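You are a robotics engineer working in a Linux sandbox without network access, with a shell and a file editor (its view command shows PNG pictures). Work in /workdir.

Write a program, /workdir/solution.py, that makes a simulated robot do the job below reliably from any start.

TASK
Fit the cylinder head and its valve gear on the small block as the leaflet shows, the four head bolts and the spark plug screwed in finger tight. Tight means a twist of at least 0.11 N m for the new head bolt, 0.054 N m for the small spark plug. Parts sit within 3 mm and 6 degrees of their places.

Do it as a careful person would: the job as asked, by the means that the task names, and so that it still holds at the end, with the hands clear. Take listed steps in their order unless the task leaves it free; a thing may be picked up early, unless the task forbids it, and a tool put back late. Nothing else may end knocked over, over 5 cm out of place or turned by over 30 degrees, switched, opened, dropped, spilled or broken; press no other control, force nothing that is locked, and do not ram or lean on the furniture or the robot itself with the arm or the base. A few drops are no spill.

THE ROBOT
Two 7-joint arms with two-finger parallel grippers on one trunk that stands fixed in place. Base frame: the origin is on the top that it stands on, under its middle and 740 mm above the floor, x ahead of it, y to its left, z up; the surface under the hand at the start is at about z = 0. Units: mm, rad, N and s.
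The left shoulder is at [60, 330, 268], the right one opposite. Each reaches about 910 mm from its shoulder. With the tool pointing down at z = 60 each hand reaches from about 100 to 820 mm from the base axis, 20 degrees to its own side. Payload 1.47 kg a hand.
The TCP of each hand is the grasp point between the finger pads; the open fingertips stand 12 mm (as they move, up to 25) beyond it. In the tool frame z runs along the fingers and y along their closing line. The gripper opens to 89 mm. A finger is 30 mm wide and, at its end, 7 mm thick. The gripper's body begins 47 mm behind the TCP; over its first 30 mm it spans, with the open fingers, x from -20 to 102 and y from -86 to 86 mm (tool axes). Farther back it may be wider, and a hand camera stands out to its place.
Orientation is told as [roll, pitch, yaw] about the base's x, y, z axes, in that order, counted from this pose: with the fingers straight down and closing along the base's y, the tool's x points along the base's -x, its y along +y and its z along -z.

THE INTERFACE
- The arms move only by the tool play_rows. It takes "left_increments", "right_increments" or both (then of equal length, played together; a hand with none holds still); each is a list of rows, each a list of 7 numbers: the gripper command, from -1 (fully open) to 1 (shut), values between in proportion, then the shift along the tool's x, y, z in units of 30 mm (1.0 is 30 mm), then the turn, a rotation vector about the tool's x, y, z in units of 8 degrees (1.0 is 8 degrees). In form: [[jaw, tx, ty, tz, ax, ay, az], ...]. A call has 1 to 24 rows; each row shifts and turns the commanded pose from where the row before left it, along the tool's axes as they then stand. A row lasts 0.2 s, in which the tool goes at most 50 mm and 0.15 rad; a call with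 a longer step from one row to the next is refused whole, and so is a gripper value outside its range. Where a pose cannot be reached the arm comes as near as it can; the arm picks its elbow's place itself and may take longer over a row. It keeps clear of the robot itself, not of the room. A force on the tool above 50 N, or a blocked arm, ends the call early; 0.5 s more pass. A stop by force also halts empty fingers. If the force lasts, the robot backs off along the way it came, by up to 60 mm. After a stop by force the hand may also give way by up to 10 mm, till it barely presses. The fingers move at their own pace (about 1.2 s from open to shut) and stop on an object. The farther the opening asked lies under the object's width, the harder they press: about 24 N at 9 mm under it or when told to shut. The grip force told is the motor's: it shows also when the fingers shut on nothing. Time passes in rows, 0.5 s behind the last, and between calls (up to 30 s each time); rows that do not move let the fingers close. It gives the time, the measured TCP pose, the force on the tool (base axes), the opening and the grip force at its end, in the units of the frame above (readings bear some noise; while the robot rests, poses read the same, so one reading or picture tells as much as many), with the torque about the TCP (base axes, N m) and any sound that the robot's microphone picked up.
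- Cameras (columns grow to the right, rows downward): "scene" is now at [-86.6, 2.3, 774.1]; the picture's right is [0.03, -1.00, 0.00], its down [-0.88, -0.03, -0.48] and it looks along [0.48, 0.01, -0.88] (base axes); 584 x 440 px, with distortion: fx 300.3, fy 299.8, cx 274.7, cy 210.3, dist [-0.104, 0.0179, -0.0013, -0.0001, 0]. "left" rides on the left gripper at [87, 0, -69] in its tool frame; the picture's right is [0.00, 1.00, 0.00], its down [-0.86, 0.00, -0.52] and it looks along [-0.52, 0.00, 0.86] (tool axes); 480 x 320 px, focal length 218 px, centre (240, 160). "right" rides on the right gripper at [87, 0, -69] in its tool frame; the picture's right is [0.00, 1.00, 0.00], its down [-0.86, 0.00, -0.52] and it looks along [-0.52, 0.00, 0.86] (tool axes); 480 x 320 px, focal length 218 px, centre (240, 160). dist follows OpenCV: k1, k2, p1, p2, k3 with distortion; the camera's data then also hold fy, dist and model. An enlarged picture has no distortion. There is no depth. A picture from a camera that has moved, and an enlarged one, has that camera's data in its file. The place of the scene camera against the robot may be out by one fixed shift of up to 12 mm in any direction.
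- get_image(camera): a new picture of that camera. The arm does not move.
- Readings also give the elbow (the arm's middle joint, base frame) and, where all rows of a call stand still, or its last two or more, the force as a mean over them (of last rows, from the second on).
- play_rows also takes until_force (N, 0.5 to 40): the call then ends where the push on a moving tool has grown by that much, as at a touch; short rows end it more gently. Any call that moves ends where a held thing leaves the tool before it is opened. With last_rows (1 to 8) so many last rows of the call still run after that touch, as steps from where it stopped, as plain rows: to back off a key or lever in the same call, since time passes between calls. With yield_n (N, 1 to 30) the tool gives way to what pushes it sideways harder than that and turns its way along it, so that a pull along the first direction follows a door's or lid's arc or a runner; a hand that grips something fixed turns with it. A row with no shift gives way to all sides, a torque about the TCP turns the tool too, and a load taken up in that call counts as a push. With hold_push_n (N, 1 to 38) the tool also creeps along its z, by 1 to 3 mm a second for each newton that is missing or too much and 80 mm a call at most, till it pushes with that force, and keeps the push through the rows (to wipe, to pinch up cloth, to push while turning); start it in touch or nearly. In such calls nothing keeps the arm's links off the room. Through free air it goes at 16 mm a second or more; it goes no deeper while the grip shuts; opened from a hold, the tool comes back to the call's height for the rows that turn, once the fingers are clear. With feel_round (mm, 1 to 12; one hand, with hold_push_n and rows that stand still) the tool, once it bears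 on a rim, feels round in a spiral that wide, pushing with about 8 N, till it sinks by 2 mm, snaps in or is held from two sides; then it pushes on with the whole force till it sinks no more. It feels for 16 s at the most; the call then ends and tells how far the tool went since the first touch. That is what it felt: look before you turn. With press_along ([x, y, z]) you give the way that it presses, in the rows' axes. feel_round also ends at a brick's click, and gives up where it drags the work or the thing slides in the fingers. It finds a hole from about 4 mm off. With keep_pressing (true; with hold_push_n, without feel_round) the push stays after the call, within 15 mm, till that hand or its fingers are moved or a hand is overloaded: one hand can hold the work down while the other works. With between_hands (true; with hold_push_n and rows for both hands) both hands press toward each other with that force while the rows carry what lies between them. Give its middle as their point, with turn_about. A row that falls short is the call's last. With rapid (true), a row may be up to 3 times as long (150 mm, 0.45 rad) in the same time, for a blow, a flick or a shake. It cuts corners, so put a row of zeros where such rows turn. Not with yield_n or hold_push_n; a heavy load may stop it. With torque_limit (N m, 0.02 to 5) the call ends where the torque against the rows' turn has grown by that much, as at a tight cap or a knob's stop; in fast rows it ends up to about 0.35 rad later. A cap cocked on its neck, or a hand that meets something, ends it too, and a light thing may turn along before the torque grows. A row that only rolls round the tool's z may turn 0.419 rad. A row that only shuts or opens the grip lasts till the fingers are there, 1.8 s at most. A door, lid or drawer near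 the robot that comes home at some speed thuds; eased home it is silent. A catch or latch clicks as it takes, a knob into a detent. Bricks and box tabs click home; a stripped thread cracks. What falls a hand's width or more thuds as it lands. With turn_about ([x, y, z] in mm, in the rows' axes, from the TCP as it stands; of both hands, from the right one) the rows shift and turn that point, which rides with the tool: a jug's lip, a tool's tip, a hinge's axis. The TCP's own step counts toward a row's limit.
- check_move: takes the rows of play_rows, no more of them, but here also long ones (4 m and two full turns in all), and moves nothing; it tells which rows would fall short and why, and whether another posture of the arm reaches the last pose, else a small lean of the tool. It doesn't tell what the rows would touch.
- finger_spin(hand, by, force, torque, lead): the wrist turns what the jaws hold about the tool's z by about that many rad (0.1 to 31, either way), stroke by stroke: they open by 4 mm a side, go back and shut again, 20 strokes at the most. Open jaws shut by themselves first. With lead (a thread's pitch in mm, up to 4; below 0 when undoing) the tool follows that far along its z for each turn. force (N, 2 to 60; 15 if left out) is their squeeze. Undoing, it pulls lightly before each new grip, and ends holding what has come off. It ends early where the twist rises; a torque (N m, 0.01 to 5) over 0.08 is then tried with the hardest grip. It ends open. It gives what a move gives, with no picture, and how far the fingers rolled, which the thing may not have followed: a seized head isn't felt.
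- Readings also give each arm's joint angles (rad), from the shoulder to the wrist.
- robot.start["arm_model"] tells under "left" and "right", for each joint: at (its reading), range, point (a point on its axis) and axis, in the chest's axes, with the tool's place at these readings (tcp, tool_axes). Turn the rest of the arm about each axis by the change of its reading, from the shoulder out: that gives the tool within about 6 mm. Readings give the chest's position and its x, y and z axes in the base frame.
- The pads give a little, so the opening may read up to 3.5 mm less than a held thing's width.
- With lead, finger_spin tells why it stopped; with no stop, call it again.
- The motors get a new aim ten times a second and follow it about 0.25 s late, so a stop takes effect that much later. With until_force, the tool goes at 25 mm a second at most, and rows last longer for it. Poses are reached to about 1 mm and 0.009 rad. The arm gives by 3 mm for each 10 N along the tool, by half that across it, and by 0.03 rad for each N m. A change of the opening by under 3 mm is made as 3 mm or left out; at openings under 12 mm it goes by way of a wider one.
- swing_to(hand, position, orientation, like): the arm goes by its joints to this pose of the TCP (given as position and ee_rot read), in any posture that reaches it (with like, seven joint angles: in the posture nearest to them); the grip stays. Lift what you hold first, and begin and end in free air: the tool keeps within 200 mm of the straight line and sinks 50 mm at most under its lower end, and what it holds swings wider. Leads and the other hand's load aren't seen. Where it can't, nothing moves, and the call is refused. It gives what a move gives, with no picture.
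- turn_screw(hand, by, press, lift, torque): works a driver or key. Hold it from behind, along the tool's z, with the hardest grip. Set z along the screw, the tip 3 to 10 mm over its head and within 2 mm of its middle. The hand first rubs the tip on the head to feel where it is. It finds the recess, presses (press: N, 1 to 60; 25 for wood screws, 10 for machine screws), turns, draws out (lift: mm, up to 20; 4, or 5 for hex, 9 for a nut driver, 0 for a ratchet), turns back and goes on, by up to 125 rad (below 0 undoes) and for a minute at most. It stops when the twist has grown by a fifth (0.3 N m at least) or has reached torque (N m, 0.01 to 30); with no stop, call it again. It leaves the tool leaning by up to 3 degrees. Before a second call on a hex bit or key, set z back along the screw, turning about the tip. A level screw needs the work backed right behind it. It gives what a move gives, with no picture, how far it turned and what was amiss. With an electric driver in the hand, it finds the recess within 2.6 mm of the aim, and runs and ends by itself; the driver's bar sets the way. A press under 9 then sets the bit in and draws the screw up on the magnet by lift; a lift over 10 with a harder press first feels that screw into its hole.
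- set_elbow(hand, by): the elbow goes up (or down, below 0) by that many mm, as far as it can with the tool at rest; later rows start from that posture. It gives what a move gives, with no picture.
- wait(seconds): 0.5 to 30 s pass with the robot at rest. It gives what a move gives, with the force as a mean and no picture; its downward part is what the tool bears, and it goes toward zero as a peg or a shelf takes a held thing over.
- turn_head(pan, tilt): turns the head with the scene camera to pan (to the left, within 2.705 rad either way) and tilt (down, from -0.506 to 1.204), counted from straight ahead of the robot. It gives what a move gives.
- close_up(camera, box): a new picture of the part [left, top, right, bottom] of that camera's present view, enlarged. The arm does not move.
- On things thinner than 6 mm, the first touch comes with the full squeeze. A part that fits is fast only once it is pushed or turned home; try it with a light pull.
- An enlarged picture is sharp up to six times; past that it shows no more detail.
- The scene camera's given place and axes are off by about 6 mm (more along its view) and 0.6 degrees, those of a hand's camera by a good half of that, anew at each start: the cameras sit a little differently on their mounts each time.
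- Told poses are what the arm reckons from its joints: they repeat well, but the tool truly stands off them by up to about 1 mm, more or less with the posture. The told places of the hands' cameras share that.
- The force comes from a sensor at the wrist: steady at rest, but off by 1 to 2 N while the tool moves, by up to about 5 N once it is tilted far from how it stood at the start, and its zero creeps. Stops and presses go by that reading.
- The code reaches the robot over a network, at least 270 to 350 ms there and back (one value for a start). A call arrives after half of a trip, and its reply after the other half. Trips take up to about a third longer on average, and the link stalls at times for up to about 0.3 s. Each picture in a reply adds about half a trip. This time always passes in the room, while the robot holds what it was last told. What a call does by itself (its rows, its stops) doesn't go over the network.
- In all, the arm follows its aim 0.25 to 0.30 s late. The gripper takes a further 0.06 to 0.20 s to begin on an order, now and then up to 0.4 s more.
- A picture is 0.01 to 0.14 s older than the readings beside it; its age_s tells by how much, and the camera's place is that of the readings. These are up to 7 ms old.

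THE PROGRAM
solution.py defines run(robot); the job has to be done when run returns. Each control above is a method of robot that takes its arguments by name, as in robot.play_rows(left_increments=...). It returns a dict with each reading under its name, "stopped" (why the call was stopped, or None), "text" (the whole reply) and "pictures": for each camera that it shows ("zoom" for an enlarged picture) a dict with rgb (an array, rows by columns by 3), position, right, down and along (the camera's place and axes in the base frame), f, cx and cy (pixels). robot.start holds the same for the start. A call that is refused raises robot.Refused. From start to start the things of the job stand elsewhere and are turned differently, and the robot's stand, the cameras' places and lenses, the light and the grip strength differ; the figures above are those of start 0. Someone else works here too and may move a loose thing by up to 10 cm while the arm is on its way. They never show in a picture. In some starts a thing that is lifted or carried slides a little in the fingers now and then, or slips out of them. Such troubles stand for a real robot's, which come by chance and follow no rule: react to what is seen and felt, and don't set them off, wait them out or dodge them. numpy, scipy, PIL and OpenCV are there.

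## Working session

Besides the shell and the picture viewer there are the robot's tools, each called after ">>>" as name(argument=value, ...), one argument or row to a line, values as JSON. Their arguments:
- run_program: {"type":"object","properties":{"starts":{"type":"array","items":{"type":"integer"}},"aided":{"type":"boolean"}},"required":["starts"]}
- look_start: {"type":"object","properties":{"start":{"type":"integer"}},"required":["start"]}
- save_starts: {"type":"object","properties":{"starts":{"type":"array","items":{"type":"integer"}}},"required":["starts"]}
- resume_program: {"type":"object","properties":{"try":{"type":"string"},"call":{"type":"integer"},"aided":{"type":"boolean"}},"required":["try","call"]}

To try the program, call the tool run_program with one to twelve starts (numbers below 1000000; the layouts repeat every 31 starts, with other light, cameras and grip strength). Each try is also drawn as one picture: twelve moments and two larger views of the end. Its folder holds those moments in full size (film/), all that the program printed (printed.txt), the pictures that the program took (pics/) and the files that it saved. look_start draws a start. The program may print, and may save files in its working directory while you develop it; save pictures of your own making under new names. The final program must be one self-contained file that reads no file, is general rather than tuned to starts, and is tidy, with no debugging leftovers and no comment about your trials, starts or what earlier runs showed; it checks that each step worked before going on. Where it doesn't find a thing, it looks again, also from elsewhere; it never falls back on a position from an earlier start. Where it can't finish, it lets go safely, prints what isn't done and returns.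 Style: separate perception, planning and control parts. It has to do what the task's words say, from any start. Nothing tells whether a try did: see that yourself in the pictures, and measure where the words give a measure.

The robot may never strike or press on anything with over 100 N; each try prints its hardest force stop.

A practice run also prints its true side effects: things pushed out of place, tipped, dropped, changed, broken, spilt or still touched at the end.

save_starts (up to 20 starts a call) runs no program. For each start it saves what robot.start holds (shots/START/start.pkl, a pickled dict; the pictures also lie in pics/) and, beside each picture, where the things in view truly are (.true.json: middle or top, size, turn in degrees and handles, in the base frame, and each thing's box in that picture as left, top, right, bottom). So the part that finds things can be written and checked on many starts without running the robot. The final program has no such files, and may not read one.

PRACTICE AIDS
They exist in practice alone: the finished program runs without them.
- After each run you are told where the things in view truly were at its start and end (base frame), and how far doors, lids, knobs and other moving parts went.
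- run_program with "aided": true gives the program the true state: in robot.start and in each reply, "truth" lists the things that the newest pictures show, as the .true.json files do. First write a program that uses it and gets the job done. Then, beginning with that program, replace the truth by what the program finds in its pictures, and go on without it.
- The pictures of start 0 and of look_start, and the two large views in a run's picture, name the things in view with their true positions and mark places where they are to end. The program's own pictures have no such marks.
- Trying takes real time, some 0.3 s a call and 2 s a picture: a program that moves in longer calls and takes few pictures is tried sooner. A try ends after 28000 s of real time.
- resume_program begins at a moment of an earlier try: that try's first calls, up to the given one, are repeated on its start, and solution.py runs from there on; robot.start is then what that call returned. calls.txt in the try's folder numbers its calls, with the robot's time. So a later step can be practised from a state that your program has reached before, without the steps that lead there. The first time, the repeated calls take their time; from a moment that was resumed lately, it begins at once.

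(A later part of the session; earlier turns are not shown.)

```bash
cd /workdir; ls; wc -l src/*.py; cat src/a_geometry.py src/b0_robot.py src/b1_kit.py
```

```text
dev
log.txt
old
pics
runs
shots
solution.py
src
start0
  104 src/a_geometry.py
   29 src/b0_robot.py
  247 src/b1_kit.py
  123 src/c1_view.py
  163 src/c2_fit.py
  120 src/c3_search.py
  133 src/c4_scene.py
  252 src/d1_plan.py
  102 src/d2_routes.py
  326 src/e_control.py
  365 src/f_job.py
 1964 total
"""Fits the cylinder head and its valve gear on the block.

The file has five parts: geometry, the kit, perception, planning, control, and the job that ties
them together. Lengths are in mm and angles in degrees unless a name says otherwise.
"""
from collections import Counter
from contextlib import suppress
from dataclasses import dataclass, replace
from functools import cached_property, lru_cache
from heapq import heappop, heappush
from itertools import islice, product

import cv2
import numpy as np
from scipy import ndimage
from scipy.optimize import least_squares
from scipy.spatial.transform import Rotation


# ----------------------------------------------------------------------------------------------
# Geometry
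# ----------------------------------------------------------------------------------------------

X, Y, Z = np.eye(3)
TOOL_DOWN = np.diag([-1.0, 1.0, -1.0])


def rotation(axis, angle):
    return Rotation.from_rotvec(np.radians(angle) * np.asarray(axis, float)).as_matrix()


def heading(angle):
    return np.array([np.cos(np.radians(angle)), np.sin(np.radians(angle)), 0.0])


def bearing(vector):
    return float(np.degrees(np.arctan2(vector[1], vector[0])))


def wrap(angle, period=360.0):
    return (angle + period / 2) % period - period / 2


def unit(vectors):
    return vectors / np.maximum(np.linalg.norm(vectors, axis=-1, keepdims=True), 1e-9)


def apart(a, b):
    """Level distance between two points."""
    return float(np.hypot(a[0] - b[0], a[1] - b[1]))


def off_segment(point, a, b):
    """Level distance from a point to the stretch between two others."""
    along = (b - a)[:2]
    return apart(point, a[:2] + along * np.clip((point - a)[:2] @ along / max(along @ along, 1e-9), 0, 1))


class Pose:
    """A rigid placement: origin p and axes R (columns)."""

    def __init__(self, p=(0, 0, 0), R=None):
        self.p = np.array(p, float)
        self.R = np.eye(3) if R is None else np.array(R, float)

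    @classmethod
    def level(cls, p, yaw=0.0):
        return cls(p, rotation(Z, yaw))

    @classmethod
    def tool(cls, p, yaw):
        """A tool that points straight down."""
        return cls(p, rotation(Z, yaw) @ TOOL_DOWN)

    def __call__(self, points):
        return np.asarray(points, float) @ self.R.T + self.p

    def __matmul__(self, other):
        return Pose(self(other.p), self.R @ other.R)

    def inverse(self):
        return Pose(-self.R.T @ self.p, self.R.T)

    def shifted(self, by):
        return Pose(self.p + by, self.R)

    def turned(self, axis, angle, about=None):
        about, turn = self.p if about is None else about, rotation(axis, angle)
        return Pose(about + turn @ (self.p - about), turn @ self.R)

    def turn_to(self, other):
        """Rotation vector in degrees, in the outer axes, that takes these axes to the other's."""
        return np.degrees(Rotation.from_matrix(other.R @ self.R.T).as_rotvec())

    @property
    def tilt(self):
        """Angle between the own z and the vertical line."""
        return float(np.degrees(np.arccos(min(1.0, abs(self.R[2, 2])))))

    @property
    def yaw(self):
        """Yaw of a part, or of a tool, once its lean is taken out."""
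        R = self.R @ TOOL_DOWN if self.R[2, 2] < 0 else self.R
        return bearing([R[0, 0] + R[1, 1], R[1, 0] - R[0, 1]])


# ----------------------------------------------------------------------------------------------
# What is known beforehand: the robot and the kit
# ----------------------------------------------------------------------------------------------

SIDE_SIGN = {'left': 1, 'right': -1}
SHOULDER = {side: np.array([60.0, 330.0 * sign, 0.0]) for side, sign in SIDE_SIGN.items()}
OTHER_SIDE = {'left': 'right', 'right': 'left'}
MAST = np.zeros(3)
ROBOT_FEET = [(MAST, 50.0)] + [(shoulder, 63.0) for shoulder in SHOULDER.values()]
FULL_OPENING = 88.7
HALF_FINGER = 15.0
HAND_FOCAL = 218.0
HAND_CAMERA = Pose((87, 0, -69), np.transpose([[0, 1, 0], [-0.856, 0, -0.517], [-0.517, 0, 0.856]]))


def fingertip(width):
    """How far the fingertips stand beyond the TCP at this opening; the fingers swing on 55 mm links."""
    return float(np.sqrt(55 ** 2 - (width / 2 - 8.9) ** 2) - 30.04)


def plain_yaw(side, place):
    """The tool's yaw with the wrist in the middle of its range: the camera is on the side away from the shoulder."""
    return bearing(place - SHOULDER[side]) + 180


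def wrist_twist(side, tool):
    return wrap(tool.yaw - plain_yaw(side, tool.p))


def line(a, b):
    """Rows of (point, tangent) along a straight edge."""
    a, b = np.array(a, float), np.array(b, float)
    count = max(3, int(np.linalg.norm(b - a) / 1.6))
    shares = (np.arange(count)[:, None] + 0.5) / count
    return np.stack([a + shares * (b - a), np.tile(unit(b - a), (count, 1))], 1)


def ring(centre, radius, axis=Z):
    angles = np.linspace(0, 2 * np.pi, int(np.clip(5 * radius, 24, 64)), endpoint=False)[:, None]
    outward = np.cos(angles) * np.cross(axis, Y) + np.sin(angles) * Y
    return np.stack([centre + radius * outward, np.cross(axis, outward)], 1)


def border(x, y, z, corner=0.5):
    """The sides of a level rectangle that spans these ranges, without its rounded corners."""
    return np.vstack([line((x[0] + corner, at, z), (x[1] - corner, at, z)) for at in y]
                     + [line((at, y[0] + corner, z), (at, y[1] - corner, z)) for at in x])


def hexagon(z, radius):
    """A level hexagon with corners on the y axis."""
    corners = [radius * heading(angle) + z * Z for angle in range(30, 391, 60)]
    return np.vstack([line(a, b) for a, b in zip(corners, corners[1:])])


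class Box:
    SKIN = 0.35

    def __init__(self, x, y, z):
        self.low, self.high = np.transpose([x, y, z]).astype(float)
        self.corners = np.array([(a, b, c) for a in x for b in y for c in z], float)

    def _excess(self, points):
        return np.maximum(self.low - points, points - self.high)

    def distance(self, points):
        """The mm from each point to the surface; below 0 inside."""
        excess = self._excess(points)
        return np.linalg.norm(np.maximum(excess, 0), axis=-1) + np.minimum(excess.max(-1), 0)

    def surface(self, pitch):
        steps = [np.linspace(a, b, int(np.ceil((b - a) / pitch)) + 1) for a, b in zip(self.low, self.high)]
        points = np.stack(np.meshgrid(*steps), -1).reshape(-1, 3)
        return points[Box._excess(self, points).max(1) > -1e-6]

    def span(self, starts, ways):
        """Where rays enter and leave what lies under the skin."""
        meets = (np.array([[self.low + self.SKIN], [self.high - self.SKIN]]) - starts) / (ways + 1e-9)
        return meets.min(0).max(1), meets.max(0).min(1)

    def outline(self, eye):
        return []


class Rod(Box):
    """A cylinder along an axis, between two stations on it. A `plain` one has a smooth wall."""

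    def __init__(self, radius, first, last, axis=Z, centre=(0, 0, 0), plain=True):
        self.radius, self.axis, self.plain = radius, axis, plain
        self.ends = np.array([centre + first * axis, centre + last * axis], float)
        super().__init__(*(self.ends + radius * np.outer([-1, 1], 1 - axis)).T)
        self.corners = np.vstack([ring(end, radius, axis)[::2, 0] for end in self.ends])

    def _excess(self, points):
        radial = np.linalg.norm((points - self.ends[0]) * (1 - self.axis), axis=-1) - self.radius
        return np.stack([radial, super()._excess(points) @ self.axis], -1)

    def span(self, starts, ways):
        enters, leaves = super().span(starts, ways)
        starts, ways = (starts - self.ends[0]) * (1 - self.axis), ways * (1 - self.axis)
        a, b = (ways ** 2).sum(1) + 1e-9, (starts * ways).sum(1)
        root = np.sqrt(np.maximum(b ** 2 - a * ((starts ** 2).sum(1) - (self.radius - self.SKIN) ** 2), 0))
        return np.maximum(enters, (-b - root) / a), np.minimum(leaves, (-b + root) / a)

    def outline(self, eye):
        """The two lines along which the wall turns away from an eye."""
        across = np.cross(self.axis, unit(eye - self.ends.mean(0)))
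        if not self.plain or np.linalg.norm(across) < 0.2:
            return []
        return [line(*(self.ends + side * self.radius * unit(across))) for side in (-1, 1)]


def lobe(ends, angle, heel=8.8, reach=8.4, nose=4.5):
    """The solids and the edges of a cam lobe on the x axis, its nose so many degrees from z."""
    out, sine = rotation(X, angle) @ Z, (heel - nose) / reach
    flanks = [sine * out + side * np.sqrt(1 - sine ** 2) * np.cross(X, out) for side in (-1, 1)]
    edges = []
    for centre in np.outer(ends, X):
        back, front = ring(centre, heel, X), ring(centre + reach * out, nose, X)
        edges += [back[back[:, 0] @ out < sine * heel], front[front[:, 0] @ out > reach + sine * nose]]
        edges += [line(centre + heel * flank, centre + reach * out + nose * flank) for flank in flanks]
    middle = Rod((heel + nose) / 2, *ends, X, reach / 2 * out, plain=False)
    return [Rod(heel, *ends, X), middle, Rod(nose, *ends, X, reach * out)], edges


@dataclass(eq=False)
class Kind:
    """A kind of part in its own frame, in which z is up when the part is fitted."""
    name: str
    count: int
    material: str
    solids: list                    # its bulk, the piece that it is first known by ahead of the others
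    edges: list                     # its sharp edges
    period: float = 0.0             # the turn about z that leaves it alike; 0 for any
    stand: float = 0.0              # the height of the rack that it is laid out on
    laid_out: tuple = (Pose(),)     # its usual poses over the bench
    fallen: tuple = ()              # the other poses that it can come to rest in

    def __post_init__(self):
        self.edges = np.vstack(self.edges)
        self.corners = np.vstack([solid.corners for solid in self.solids])
        self.middle = (self.corners.min(0) + self.corners.max(0)) / 2
        self.radius = float(np.linalg.norm(self.corners - self.middle, axis=1).max())


def lying(radius, length, slope=0.0):
    """The pose of a round part on its side, with its lower end this far above the bench."""
    return Pose((0, length / 2, radius), rotation(X, 90 - slope))


DECK = 80.0
BOLT_HOLES = [(-38, 20), (38, -20), (38, 20), (-38, -20)]
DOWEL_HOLES = [(-45, 35), (24, -35)]
BORES = [(-14, 0), (14, 0)]
PLUG_HOLE = (0, -27)
TOWER_TOPS = [(x, y) for x in ((-46.75, -29.25), (29.25, 46.75)) for y in ((-28, -8), (8, 28))]
SHAFT_STEPS = [(8, -45, -25.2), (6.5, -23.1, -16.2), (6.5, -5.8, 11.7), (6.5, 22.2, 29.1), (8, 31.3, 51.1)]
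COLLARS = [(-49, -45), (-25.2, -23.1), (29.1, 31.3), (51.1, 55)]
LOBE_ANGLES = {(-16.2, -5.8): -48, (11.7, 22.2): 48}
PLATE = Box((-98, 98), (-64, 64), (0, 6))

BLOCK = Kind(
    'block', 1, 'plate',
    [PLATE, Box((-62, 62), (-47, 47), (6, DECK))] + [Rod(9, 6, 14, centre=(x, y, 0), plain=False) for x in (-85, 85) for y in (-50, 50)],
    [border((-59, 59), (-44, 44), DECK, 6), ring((0, 0, DECK), 26)]
    + [ring((*at, DECK), 5.1) for at in BOLT_HOLES] + [ring((*at, DECK), 5.5) for at in DOWEL_HOLES],
    period=360)
DOWEL = Kind('dowel', 2, 'steel', [Rod(5, 0, 24)], [ring(24 * Z, 3.9), ring(Z, 5)], fallen=(lying(5, 24),))
GASKET = Kind(
    'gasket', 1, 'orange', [Box((-59, 59), (-44, 44), (0, 2))],
    [border((-59, 59), (-44, 44), 2, 6), ring(2 * Z, 26)]
    + [ring((*at, 2), 5.1) for at in BOLT_HOLES] + [ring((*at, 2), 6) for at in DOWEL_HOLES],
    period=360, stand=6, laid_out=(Pose(14 * Z),), fallen=(Pose(),))
HEAD = Kind(
    'head', 1, 'steel',
    [Box((-59, 59), (-44, 44), (0, 20)), Box((-30, 30), (-15, 15), (19, 31))]
    + [Box(x, y, (19, 46)) for x, y in TOWER_TOPS] + [Box(x, (-9, 9), (19, 37)) for x, _ in TOWER_TOPS[::2]],
    [border((-59, 59), (-44, 44), 20, 6), ring((*PLUG_HOLE, 20), 5.4)]
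    + [ring((*at, 20), 6) for at in DOWEL_HOLES] + [ring((*at, 31), 11.9) for at in BORES]
    + [ring((*at, 46), 5.1) for at in BOLT_HOLES] + [border(x, y, 46) for x, y in TOWER_TOPS],
    period=360)
SPRING = Kind('spring', 2, 'blue', [Rod(8.5, 1, 21)], [ring(21 * Z, 8.5), ring(21 * Z, 6), ring(Z, 8.5)],
              fallen=(lying(8.5, 22),))
TAPPET = Kind('tappet', 2, 'steel', [Rod(11, 0, 16.5)], [ring(16.5 * Z, 10.4)])
CAMSHAFT = Kind(
    'camshaft', 1, 'steel',
    [Rod(*step, X) for step in SHAFT_STEPS] + [Rod(9.7, *ends, X, plain=False) for ends in COLLARS]
    + [Rod(8.8, *ends, X, plain=False) for ends in LOBE_ANGLES] + [Rod(22.6, -55, -49, X, plain=False)],
    [ring(x * X, 22.6, X) for x in (-55, -49)] + [ring(x * X, 9.7, X) for x in np.ravel(COLLARS)[1:]]
    + [ring(x * X, 8.8, X) for ends in LOBE_ANGLES for x in ends],
    period=360, stand=16, laid_out=(Pose(16.6 * Z, rotation(Y, 7.0)), Pose(26 * Z)))
LOBES = [Kind('lobe', 1, 'steel', *lobe(ends, angle)) for ends, angle in LOBE_ANGLES.items()]
CAP = Kind('cap', 2, 'steel', [Box((-8.75, 8.75), (-28, 28), (0, 14))],
           [border((-8.75, 8.75), (-28, 28), 14), ring((0, -20, 14), 5.1), ring((0, 20, 14), 5.1)], period=180)
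WASHER = Kind('washer', 4, 'brass', [Rod(9, 0, 3, plain=False)], [ring(3 * Z, 9), ring(3 * Z, 5)],
              stand=10, laid_out=(Pose(14.3 * Z),), fallen=(Pose(),))
BOLT = Kind('bolt', 4, 'steel', [Rod(7, 75, 85, plain=False), Rod(9, 73, 75, plain=False), Rod(4, 0, 73)],
            [hexagon(85, 8.05), ring(74 * Z, 9), ring(0 * Z, 3.6)],
            period=60, stand=42, laid_out=(Pose(6 * Z),), fallen=(lying(4, 85, 3.9),))
PLUG = Kind(
    'plug', 1, 'steel',
    [Rod(5.5, 48, 64), Rod(6, 32, 48), Rod(3, 64, 74), Rod(8, 24, 32, plain=False), Rod(7.3, 12, 24), Rod(4.5, 0, 12)],
    [ring(74 * Z, 2.5), ring(64 * Z, 5.3), ring(0 * Z, 4.2)],
    stand=18, laid_out=(Pose(6 * Z),), fallen=(lying(7.5, 74),))
WIDE_KINDS = (HEAD, GASKET, CAMSHAFT, CAP)
LOOSE_KINDS = (*WIDE_KINDS, TAPPET, SPRING, WASHER, BOLT, PLUG, DOWEL)


@dataclass(eq=False)
class Part:
    kind: Kind
    pose: Pose

    @property
    def middle(self):
        return self.pose(self.kind.middle)

    @property
    def corners(self):
        return self.pose(self.kind.corners)

    @property
    def period(self):
        """The turn about the vertical that leaves it alike; 0 for any."""
        return 360 if self.pose.tilt > 30 else self.kind.period

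    @property
    def on_stand(self):
        usual = self.kind.laid_out[-1].p[2]
        return self.kind.stand > 0 and self.pose.R[2, 2] > 0.9 and abs(self.pose.p[2] - usual) < 4

    def outline(self, eye):
        """Points and tangents of its edges and round walls for an eye, leaving out what is sunk in its rack."""
        own_eye = self.pose.inverse()(eye)
        rows = np.vstack([self.kind.edges] + [row for solid in self.kind.solids for row in solid.outline(own_eye)])
        points, tangents = self.pose(rows[:, 0]), rows[:, 1] @ self.pose.R.T
        above = (points[:, 2] > self.kind.stand) | (not self.on_stand)
        return points[above], tangents[above]

    def hides(self, points, eye):
        inverse = self.pose.inverse()
        starts = inverse(points)
        spans = [solid.span(starts, unit(inverse(eye) - starts)) for solid in self.kind.solids]
        return np.any([leaves > np.maximum(enters, 0) for enters, leaves in spans], 0)

    def distance(self, points):
        own = self.pose.inverse()(points)
        return np.min([solid.distance(own) for solid in self.kind.solids], 0)

    def moved(self, by):
        return Part(self.kind, by @ self.pose)


@lru_cache(maxsize=None)
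def fingers(width):
    """The fingers and their links at this opening, in the tool's frame."""
    tip, half = fingertip(width), width / 2
    pieces = [(HALF_FINGER, half, half + 7, tip - 9, tip), (HALF_FINGER, half, half + 13.5, tip - 45, tip - 8),
              (17, half, half + 28, tip - 56, tip - 44), (17, half, half + 39, tip - 62, tip - 53),
              (20, 0, half + 48, -77, tip - 61)]
    solids = [Box((-x, x), sorted((sign * a, sign * b)), z) for x, a, b, *z in pieces for sign in (-1, 1)]
    return Kind('fingers', 1, '', solids, [np.zeros((0, 2, 3))])


HAND_BODY = [Box((-37, 37), (-50, 50), (-130, -65)), Box((-55, -33), (-30, 30), (-125, -80)),
             Box((37, 106), (-24, 24), (-100, -60))]


@lru_cache(maxsize=None)
def hand_points(width):
    """Points all over the hand at this opening, in the tool's frame."""
    solids = fingers(width).solids
    return np.vstack([solid.surface(pitch) for group, pitch in ((solids[:4], 7.5), (solids[4:], 12), (HAND_BODY, 20))
                      for solid in group])
```

```bash
cd /workdir; cat src/c1_view.py src/c2_fit.py
```

```text
# ----------------------------------------------------------------------------------------------
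# Perception: pictures
# ----------------------------------------------------------------------------------------------

@dataclass
class Camera:
    """What is learnt about a hand's camera on this run."""
    mount: Pose = Pose()        # its true place, counted from its told place
    wood: np.ndarray = None     # the bench's hue as it sees it


class View:
    """An enlarged picture with its pinhole camera, and the hand that may hide some of it."""

    def __init__(self, picture, camera, hand):
        self.rgb, self.f = picture['rgb'], picture['f']
        self.centre = np.array([picture['cx'], picture['cy']]) - 0.5
        self.told = Pose(picture['position'], np.transpose([picture[k] for k in ('right', 'down', 'along')]))
        self.camera, self.hand = camera, hand
        self._fields = {}

    @property
    def eye(self):
        return self.told @ self.camera.mount

    def project(self, points):
        eye = self.eye
        q = (np.asarray(points, float) - eye.p) @ eye.R
        return self.centre + self.f * q[..., :2] / np.maximum(q[..., 2:], 1.0)

    def scale(self, point):
        """Pixels per mm at a point."""
        eye = self.eye
        return self.f / max(1.0, float((point - eye.p) @ eye.R[:, 2]))

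    def inside(self, pixels, margin=2.0):
        height, width = self.rgb.shape[:2]
        return ((pixels >= margin) & (pixels <= [width - 1 - margin, height - 1 - margin])).all(-1)

    def shows(self, point, radius=0.0):
        """Whether the ball round a point lies in the picture; with a radius below 0, whether it touches it."""
        return bool(self.inside(self.project(point), radius * self.scale(point)))

    def sample(self, image, pixels):
        pixels = np.asarray(pixels, np.float32)
        return cv2.remap(image, pixels[..., 0], pixels[..., 1], cv2.INTER_LINEAR, borderMode=cv2.BORDER_REPLICATE)

    def smooth(self, blur):
        return cv2.GaussianBlur(self.rgb.astype(np.float32), (0, 0), blur)

    def colours(self):
        """Logarithmic brightness, and the hue as red against blue and as red and blue against green."""
        red, green, blue = cv2.split(np.log(self.smooth(1.2) + 6))
        return (red + green + blue) / 3, cv2.merge([red - blue, (red + blue) / 2 - green])

    def material(self, name):
        """The pixels that have a material's colour."""
        if name not in self._fields:
            light, hue = self.colours()
            warm, purple = cv2.split(hue - self.camera.wood.astype(np.float32))
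            bench = (np.hypot(warm / 0.17, purple / 0.03) < 1) & (light > 3.4)
            rack = (warm > -0.08) & (warm < 0.45) & (purple > 0.025)
            plate = (warm < -0.48) & (light > 3)
            self._fields.update(
                {'any': np.ones_like(bench), 'not bare': ~(bench | plate)}, ground=bench | rack | plate, plate=plate,
                steel=(warm < -0.15) & (warm > -0.56) & (purple > 0),
                blue=(warm < -0.7) & (purple > 0.09),
                orange=warm > 0.25,
                brass=(purple < -0.06) & (warm > -0.25) & (light > 4.5))
        return self._fields[name]

    def edge_field(self, blur):
        """Per pixel the doubled direction of the colour's slope, of length near 1 on a clear edge."""
        blur = max(1.0, round(2 * blur) / 2)
        if blur not in self._fields:
            image = self.smooth(blur)
            gx, gy = cv2.Sobel(image, -1, 1, 0, scale=blur / 8), cv2.Sobel(image, -1, 0, 1, scale=blur / 8)
            xx, yy, xy = (gx * gx).sum(2), (gy * gy).sum(2), (gx * gy).sum(2)
            weight = xx + yy + (0.035 * (image.mean(2) + 25)) ** 2
            self._fields[blur] = cv2.merge([(xx - yy) / weight, 2 * xy / weight]).astype(np.float16)
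        return self._fields[blur].astype(np.float32)


def bench_hue(views):
    """The commonest hue of the well lit pixels."""
    hues = np.vstack([hue[::4, ::4][light[::4, ::4] > 3.8] for light, hue in (view.colours() for view in views)])
    common = np.median(hues, 0)
    for radius in (0.2, 0.1, 0.08):
        common = np.median(hues[np.linalg.norm(hues - common, axis=1) < radius], 0)
    return common


class Grid:
    """Square cells over a rectangle of the bench; arrays on it are indexed [y, x]."""

    def __init__(self, low, high, pitch):
        self.low, self.pitch = np.array(low[:2], float), pitch
        self.shape = tuple(int(count) for count in np.ceil((np.array(high[:2]) - self.low) / pitch)[::-1])

    def cells(self, points):
        return (np.asarray(points)[..., :2] - self.low) / self.pitch

    def place(self, cells):
        return self.low + self.pitch * np.asarray(cells, float)

    def read(self, array, points):
        column, row = np.moveaxis(np.clip(self.cells(points).round().astype(int), 0, np.array(self.shape[::-1]) - 1), -1, 0)
        return array[row, column]

    def fill(self, array, points, value):
        """Paints the convex hull of the points."""
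        hull = cv2.convexHull((16 * self.cells(points)).round().astype(np.int32))
        return cv2.fillConvexPoly(array, hull, float(value), shift=4)

    def flatten(self, view, image, z):
        """An image of a view as it lies on the plane at height z; 0 where the view does not reach."""
        eye = view.eye
        lens = np.array([[view.f, 0, view.centre[0]], [0, view.f, view.centre[1]], [0, 0, 1]])
        plane = np.transpose([self.pitch * X, self.pitch * Y, [*self.low, z] - eye.p])
        return cv2.warpPerspective(image.astype(np.float32), lens @ eye.R.T @ plane, self.shape[::-1],
                                   flags=cv2.INTER_LINEAR | cv2.WARP_INVERSE_MAP)


# ----------------------------------------------------------------------------------------------
# Perception: fitting a part's model to the edges in pictures
# ----------------------------------------------------------------------------------------------

def visible_edges(part, view, others):
    """The part's edge points that the view shows, with their pixels and their normals in the picture.

    Last comes the number of points that a wider picture from the same place would show.
    """
    eye = view.eye.p
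    points, tangents = part.outline(eye)
    for other in (part, view.hand, *others):
        aside = np.linalg.norm(np.cross(other.middle - eye, unit(part.middle - eye)))
        if aside < other.kind.radius + part.kind.radius:
            clear = ~other.hides(points, eye)
            points, tangents = points[clear], tangents[clear]
    pixels = view.project(points)
    seen = view.inside(pixels)
    along = unit(view.project(points[seen] + 0.1 * tangents[seen]) - pixels[seen])
    return points[seen], pixels[seen], along @ [[0, 1], [-1, 0]], len(points)


def share_in_sight(part, view, others):
    """How much of what a part shows to the camera is in the picture and not behind other things."""
    points, _ = part.outline(view.eye.p)
    return len(visible_edges(part, view, others)[0]) / max(1, np.count_nonzero(~part.hides(points, view.eye.p)))


def agreement(part, views, others=(), shifts=np.zeros((1, 3)), blur=0.4):
    """For each shift of the part, how well the pictures' edges run along the model's: about 0 to 1."""
    total, count, least = np.zeros(len(shifts)), 0, 12
    for view in views:
        points, pixels, normals, unhidden = visible_edges(part, view, others)
        if len(points):
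            doubled = np.stack([normals[:, 0] ** 2 - normals[:, 1] ** 2, 2 * normals[:, 0] * normals[:, 1]], 1)
            found = view.sample(view.edge_field(blur * view.scale(part.middle)), view.project(points + shifts[:, None]))
            total, count, least = total + (found * doubled).sum((1, 2)), count + len(points), max(least, 0.8 * unhidden)
    return total / max(count, least)


def align(part, views, others, reach, turns=(0,)):
    """The best of the level shifts within reach and of these turns, with its agreement."""
    pitch = max(0.7, reach / 12)
    steps = pitch * np.arange(-int(reach / pitch), int(reach / pitch) + 1)
    shifts = np.array([[x, y, 0] for x in steps for y in steps if np.hypot(x, y) <= reach])
    results = []
    for turn in turns:
        turned = part.pose.turned(Z, turn, part.middle)
        scores = agreement(Part(part.kind, turned), views, others, shifts, 0.8 * pitch)
        results.append((scores.max(), Part(part.kind, turned.shifted(shifts[scores.argmax()]))))
    return max(results, key=lambda result: result[0])


@dataclass
class Matches:
    """Model points, in the part's own frame, and the edges found for them in one view."""
    view: View
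    points: np.ndarray
    pixels: np.ndarray
    normals: np.ndarray
    weights: np.ndarray

    def misses(self, pose):
        """By how many mm each model point misses its edge, weighted."""
        return ((self.view.project(pose(self.points)) - self.pixels) * self.normals).sum(1) * self.weights


def match_edges(part, view, others, reach):
    """Looks across each visible model edge, as far as `reach`, for the clearest step in colour."""
    points, pixels, normals, _ = visible_edges(part, view, others)
    if not len(points):
        return None
    scale = view.scale(part.middle)
    span = max(2.5, reach * scale)
    offsets = np.linspace(-span, span, 21)
    pitch = offsets[1] - offsets[0]
    profiles = view.sample(view.smooth(max(0.8, span / 6)), pixels[:, None] + offsets[:, None] * normals[:, None])
    slopes = np.linalg.norm(np.gradient(profiles, axis=1), axis=2) / (profiles.mean((1, 2)) + 25)[:, None]
    rows, best = np.arange(len(points)), (slopes * (1 - 0.6 * (offsets / span) ** 2)).argmax(1).clip(1, 19)
    before, peak, after = (slopes[rows, best + step] for step in (-1, 0, 1))
    between = np.clip((after - before) / np.maximum(2 * (2 * peak - before - after), 1e-6), -1, 1)
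    found = pixels + (offsets[best] + between * pitch)[:, None] * normals
    strength = peak / pitch * max(1.0, span / 6)
    weights = strength / np.hypot(strength, 0.04) * (peak >= 0.97 * np.maximum(before, after)) * view.inside(found)
    return Matches(view, part.pose.inverse()(points), found, normals, weights / scale)


def moved(pose, about, freedoms, amounts):
    """The pose after so many steps of each freedom; a freedom is a shift and a turn about a point."""
    twist = np.asarray(amounts) @ freedoms
    return pose.turned(twist[3:], 1, about).shifted(twist[:3])


def freedoms_of(shifts=(), turns=()):
    """Ways to move, each as long as the move that is to be expected along it."""
    return np.array([[*shift, 0, 0, 0] for shift in shifts] + [[0, 0, 0, *turn] for turn in turns], float)


def refine(part, views, others, freedoms, reaches=(1.6, 1.0, 0.6), about=None):
    """Moves the part along its freedoms until its edges lie on those in the views."""
    start, about, amounts = part.pose, part.middle if about is None else about, np.zeros(len(freedoms))
    for reach in reaches:
        matches = [found for found in (match_edges(part, view, others, reach) for view in views) if found]

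        def misses(trial):
            pose = moved(start, about, freedoms, trial)
            return np.concatenate([found.misses(pose) for found in matches] + [0.3 * trial])

        amounts = least_squares(misses, amounts, loss='cauchy', f_scale=reach / 4, max_nfev=12).x
        part = Part(part.kind, moved(start, about, freedoms, amounts))
    return part


def best_views(views, part, count=3):
    """The views of a part from the few places that look down on it most steeply."""
    showing = [view for view in views if view.inside(view.project(part.outline(view.eye.p)[0])).mean() > 0.1]
    slants = [round(1 - unit(view.eye.p - part.middle)[2], 3) for view in showing]
    return [view for view, slant in zip(showing, slants) if slant in sorted(set(slants))[:count]]


def locate(part, views, others=(), reach=6.0, turn=6.0, height_play=0.0, tip_play=0.0):
    """Finds a part near where it is thought to be. Gives the agreement and the part as found."""
    half = np.ptp(part.corners[:, :2], axis=0).max() / 2
    count = int(np.ceil(turn / np.degrees(1.8 / half))) if part.period else 0
    _, part = align(part, views, others, reach, turn / max(count, 1) * np.arange(-count, count + 1))
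    turns = [6 * Z, tip_play * np.cross(Z, part.pose.R[:, 0])] if part.period else []
    freedoms = freedoms_of([3 * X, 3 * Y, height_play * Z], turns)
    part = refine(part, views, others, freedoms, ((4, 3) if height_play > 8 else ()) + (1.6, 1.0, 0.6))
    return float(agreement(part, views, others)[0]), part


def follow_slide(part, views, pivot, closing):
    """A held part as the views show it: between the pads it may have sunk, or swung about the closing line."""
    lever = np.linalg.norm(np.cross(part.corners - pivot, closing), axis=1).max()
    sinkings, results = np.outer(np.arange(-1, 12), -Z), []
    for swing in np.linspace(-24, 24, 2 * int(lever / 4) + 5):
        swung = part.pose.turned(closing, swing, pivot)
        scores = agreement(Part(part.kind, swung), views, (), sinkings, 0.8)
        results.append((scores.max() - abs(swing) / 300, Part(part.kind, swung.shifted(sinkings[scores.argmax()]))))
    freedoms = freedoms_of([Z, 0.5 * np.cross(Z, closing), 0.3 * closing], [60 / lever * closing])
    still, slid = (refine(start, views, (), freedoms, (1.0, 0.6), pivot)
                   for start in (part, max(results, key=lambda result: result[0])[1]))
    clearly = agreement(slid, views)[0] > max(0.3, agreement(still, views)[0] + 0.17)
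    return slid if clearly and np.linalg.norm(slid.corners - part.corners, axis=1).max() > 2.5 else part


def read_roll(shaft, views, others):
    """The camshaft's pose, rolled about its axis to where the views show its lobes."""
    rolls = np.arange(-180, 180, 2.5)
    scores = np.zeros(len(rolls))
    for view in views:
        seen = refine(shaft, [view], others, freedoms_of([X, Y]))
        for index, roll in enumerate(rolls):
            for kind in LOBES:
                scores[index] += agreement(Part(kind, seen.pose @ Pose(R=rotation(X, roll))), [view], [seen, *others], blur=0.25)[0]
    return shaft.pose @ Pose(R=rotation(X, rolls[ndimage.gaussian_filter1d(scores, 1.5, mode='wrap').argmax()]))


def roll_of(pose):
    """By how much a level shaft's lobes are turned from pointing up."""
    return bearing([pose.R[2, 2], pose.R[2, 1]])
```

```bash
cd /workdir; cat src/c3_search.py src/c4_scene.py
```

```text
# ----------------------------------------------------------------------------------------------
# Perception: searching the bench
# ----------------------------------------------------------------------------------------------

BENCH = Grid((-40, -800), (760, 800), 2.0)


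def blanked(view, parts):
    """1 where a view shows none of these parts, else 0. Things may stand on the block's plate."""
    free = np.ones(view.rgb.shape[:2], np.uint8)
    for part in parts:
        if view.shows(part.middle, -part.kind.radius):
            for solid in part.kind.solids:
                if solid is not PLATE:
                    pixels = view.project(part.pose(solid.corners))
                    cv2.fillConvexPoly(free, cv2.convexHull(pixels.round().astype(np.int32)), 0)
    return cv2.erode(free, np.ones((5, 5)))


def material_map(views, material, z, known=()):
    """The share of the views that see a material at each cell of the plane at height z."""
    sums = np.zeros((*BENCH.shape, 2), np.float32)
    for view in views:
        free = blanked(view, known)
        sums += BENCH.flatten(view, cv2.merge([free, free * view.material(material)]), z)
    return sums[..., 1] / np.maximum(sums[..., 0], 0.5)


def signed_distance(mask):
    """For each cell of the bench the mm to the mask; below 0 inside it."""
    outside, inside = (cv2.distanceTransform(side.astype(np.uint8), cv2.DIST_L2, 5) for side in (~mask, mask))
    return BENCH.pitch * np.clip(outside - inside, -500, 500)


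def find_clutter(views):
    """Where the bench ends, or bears something wider than any part: the leaflet, a bottle, the robot."""
    labels, _ = ndimage.label(material_map(views, 'ground', 0) > 0.2)
    taken = labels != 1 + np.bincount(labels.ravel())[1:].argmax()
    core = (signed_distance(taken) < -54) | (signed_distance(labels == 0) < -30) & (material_map(views, 'any', 0) < 0.5)
    clutter = (taken & (signed_distance(core) < 80)).astype(np.uint8)
    for centre, radius in ROBOT_FEET:
        BENCH.fill(clutter, ring(centre, radius)[:, 0], 1)
    return clutter > 0


def likely_places(part, views, known, clutter, count):
    """The part, shifted and turned to where a patch of its colour has its size and shape."""
    solids = [part.pose(solid.corners) for solid in part.kind.solids]
    corners = np.vstack(solids)[:, :2]
    share = material_map(views, part.kind.material, solids[0][:, 2].max(), known)
    half = BENCH.pitch * np.ceil(np.hypot(*corners.T).max() / BENCH.pitch + 4)
    stamp = Grid([-half] * 2, [half + BENCH.pitch / 2] * 2, BENCH.pitch)
    rim_weight = 2.5 if part.kind.radius < 50 else 1.2
    yaws, scores = np.arange(0, max(part.period, 1), 10), []
    for yaw in yaws:
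        inner = np.zeros(stamp.shape, np.float32)
        for points in solids:
            stamp.fill(inner, points @ rotation(Z, yaw).T, 1)
        rim = cv2.dilate(inner, np.ones((7, 7))) - inner
        scores.append(cv2.filter2D(share ** 2, -1, inner / inner.sum() - rim_weight * rim / rim.sum()))
    best, best_yaw = np.max(scores, 0), yaws[np.argmax(scores, 0)]
    window = 2 * int(np.ptp(corners, axis=0).min() / 2 / BENCH.pitch + 1) + 1
    peaks = (best == ndimage.maximum_filter(best, window)) & (best > 0.02) & (signed_distance(clutter) > 4)
    rows, columns = np.nonzero(peaks)
    order = np.argsort(-best[rows, columns])[:count]
    return [Part(part.kind, Pose.level([*BENCH.place((column, row)), 0], best_yaw[row, column]) @ part.pose)
            for row, column in zip(rows[order], columns[order])]


def resting(part, known):
    """The part, lifted onto the block's plate where it would else be sunk in it."""
    corners = part.corners
    for block in (other for other in known if other.kind is BLOCK):
        own = block.pose.inverse()(corners)
        sunk = (PLATE.distance(own * [1, 1, 0] + Z) < -0.5) & (own[:, 2] < PLATE.high[2])
        feet = own[:, 2] < own[:, 2].min() + 2
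        if sunk[feet].mean() > 0.6:
            return part.moved(Pose((PLATE.high[2] - own[:, 2].min()) * Z))
        if sunk.any():
            return part.moved(Pose((PLATE.high[2] - own[sunk, 2].min()) / 2 * Z))
    return part


def search(kind, poses, views, known, clutter, height_play=0.0):
    """The parts of a kind that the views show, apart from those known, each with its agreement, the best first."""
    results = []
    for pose in poses:
        for guess in likely_places(Part(kind, pose), views, known, clutter, kind.count + int(2 + 80 / kind.radius)):
            guess = resting(guess, known)
            near = best_views(views, guess)
            for flip in ((0, 180) if guess.period == 360 else (0,)) if near else ():
                part = Part(kind, guess.pose.turned(Z, flip, guess.middle))
                results.append(locate(part, near, known, 5 + kind.radius / 10, 30 if guess.period == 60 else 8, height_play))
    found = []
    for score, part in sorted(results, key=lambda result: -result[0]):
        if not any(min(other.distance(part.middle), part.distance(other.middle)) < 2 for other in [*known, *(p for _, p in found)]):
            found.append((score, part))
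    return found


def calibrate(camera, views, block):
    """Learns the camera's mount from views of the bare deck. Gives the block as this camera then sees it."""
    sightings = [(view, *locate(block, [view], reach=12, turn=2, height_play=12)) for view in views]
    matches = [match_edges(seen, view, (), 0.6) for view, score, seen in sightings if score > 0.7]
    spread = np.array([4, 4, 7, 0.4, 0.4, 0.4, 10, 10, 3])

    def block_pose(values):
        return Pose.level([block.pose.p[0] + values[6], block.pose.p[1] + values[7], 0], block.pose.yaw + values[8])

    def misses(values):
        camera.mount = Pose(values[:3], rotation(values[3:6], 1))
        return np.concatenate([found.misses(block_pose(values)) for found in matches] + [values / spread])

    values = least_squares(misses, np.zeros(9), loss='soft_l1', f_scale=0.5).x
    if len(matches) >= 3 and np.median(np.abs(misses(values))) < 0.5:
        return Part(BLOCK, block_pose(values))
    camera.mount = Pose()
    return None


# ----------------------------------------------------------------------------------------------
# Perception: what stands where
# ----------------------------------------------------------------------------------------------

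LEVELS = np.array([6, 10, 18, 30, 44, 70, 100, 130, 165, 200, 240, 280])
CONVINCING = {CAMSHAFT: 0.25, PLUG: 0.42, DOWEL: 0.45}


def convincing(kind):
    """The least agreement at which a part is taken to be there."""
    return CONVINCING.get(kind, 0.5)


class Scene:
    """The parts as last seen, and the height of whatever else stands on the bench."""

    def __init__(self):
        self.block, self.loose, self.fitted = None, [], []
        self.lost = []          # parts that slipped away, or were not where they seemed to be
        self.clutter = np.zeros(BENCH.shape, bool)
        self.relief = np.full((*BENCH.shape, len(LEVELS)), 500, np.float32)     # the mm to what reaches each level

    @property
    def parts(self):
        return [self.block, *self.fitted, *self.loose] if self.block else []

    def besides(self, *parts):
        return [other for other in self.parts if other not in parts]

    def loose_ones(self, kind):
        return [part for part in self.loose if part.kind is kind]

    def fitted_ones(self, kind):
        return [part for part in self.besides(*self.loose) if part.kind is kind]

    def fitted_at(self, kind, place):
        return next((part for part in self.fitted_ones(kind) if apart(part.pose.p, place) < 10), None)

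    def bare_washers(self):
        """The fitted washers that no bolt holds yet."""
        return [washer for washer in self.fitted_ones(WASHER) if not self.fitted_at(BOLT, washer.pose.p)]

    def loosen(self, part):
        self.fitted.remove(part)
        self.loose.append(part)

    def lose(self, part):
        if part in self.loose:
            self.loose.remove(part)
        self.lost.append(part)

    def missing(self, kind):
        return kind.count - len(self.loose_ones(kind)) - len(self.fitted_ones(kind))

    def see_block_at(self, pose):
        """Each arm has its own reckoning of the block; what is fitted on it goes along."""
        was = self.block.pose
        for part in (self.block, *self.fitted):
            part.pose = part.pose.turned(Z, pose.yaw - was.yaw, was.p).shifted(pose.p - was.p)

    def find_block(self, views):
        self.clutter = find_clutter(views)
        cameras = {id(view.camera): view.camera for view in views}.values()
        results = [result for camera in cameras for result in search(
            BLOCK, BLOCK.laid_out, [view for view in views if view.camera is camera], [], self.clutter, height_play=12)]
        score, block = max(results, key=lambda result: result[0], default=(0, None))
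        if score > 0.6:
            self.block = Part(BLOCK, Pose.level(block.pose.p * [1, 1, 0], block.pose.yaw))

    def take_stock(self, views):
        """Brings the scene up to date with views of the whole bench."""
        self.clutter = find_clutter(views)
        for part in list(self.loose):
            near = best_views(views, part)
            if near and locate(part, near, self.besides(part))[0] < 0.8 * convincing(part.kind):
                self.lose(part)
        for kind in LOOSE_KINDS:
            self.find_missing(kind, views)
        self.map_heights(views)

    def find_missing(self, kind, views):
        """Looks for the parts of a kind that are not known, but not where one was twice sought in vain."""
        if self.missing(kind) > 0:
            gone = [part.middle for part in self.lost if part.kind is kind]
            poses = kind.laid_out + (kind.fallen if gone else ())
            found = [part for score, part in search(kind, poses, views, self.parts, self.clutter)
                     if score > convincing(kind) and sum(apart(part.middle, place) < 4 for place in gone) < 2]
            self.loose += found[:self.missing(kind)]
            self._line_up_washers()

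    def _line_up_washers(self):
        """Washers on their rail get their x axis along it."""
        washers = [part for part in self.loose + self.lost if part.kind is WASHER and part.on_stand]
        places = np.array([part.pose.p for part in washers])
        if washers and np.ptp(places, axis=0).max() > 20:
            along = np.linalg.svd(places - places.mean(0))[2][0]
            for part in washers:
                part.pose = Pose.level(part.pose.p, bearing(along))

    def map_heights(self, views):
        """Racks get the height that goes with their parts; wider things reach up as far as no view sees through."""
        stuff = ndimage.binary_opening(material_map(views, 'not bare', 3, self.parts) > 0.7, np.ones((5, 5)))
        stuff = ndimage.binary_closing(stuff, np.ones((7, 7)))
        heights = 30.0 * stuff
        places = BENCH.place(np.moveaxis(np.indices(BENCH.shape)[::-1], 0, -1))
        nearest = np.full(BENCH.shape, 30.0)
        for part in (part for part in self.loose if part.on_stand and part.kind is not CAMSHAFT):
            beyond = np.linalg.norm(places - part.middle[:2], axis=-1) - part.kind.radius / 3
            heights[stuff & (beyond < nearest)] = part.kind.stand
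            nearest = np.minimum(nearest, beyond)
        foreign = stuff & (material_map(views, 'ground', 3) < 0.3)
        tall = self.clutter | foreign & (signed_distance(signed_distance(foreign) < -16) < 24)
        for below, level in zip(LEVELS[3:], LEVELS[4:]):
            heights[tall] = level
            tall &= material_map(views, 'ground', level) < 0.2
        self.relief = np.dstack([signed_distance(heights > below) for below in (0, *LEVELS[:-1])])

    def clearance(self, points, besides=()):
        """For each point the mm to the nearest thing; below 0 inside it."""
        aside, above = BENCH.read(self.relief, points), points[:, 2:] - LEVELS
        outside = np.hypot(np.maximum(aside, 0), np.maximum(above, 0))
        room = np.minimum(points[:, 2] + 1.0, np.where(outside > 0, outside, np.maximum(aside, above)).min(1))
        for part in self.besides(*besides):
            near = ((points - part.middle) ** 2).sum(1) < (part.kind.radius + 30) ** 2
            if near.any():
                room[near] = np.minimum(room[near], part.distance(points[near]))
        return room

    def open_ground(self, places):
        """For each place on the bench the mm to the nearest thing that stands on it."""
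        return np.min([BENCH.read(self.relief, places)[:, 0]] + [part.distance(places) for part in self.parts], 0)
```

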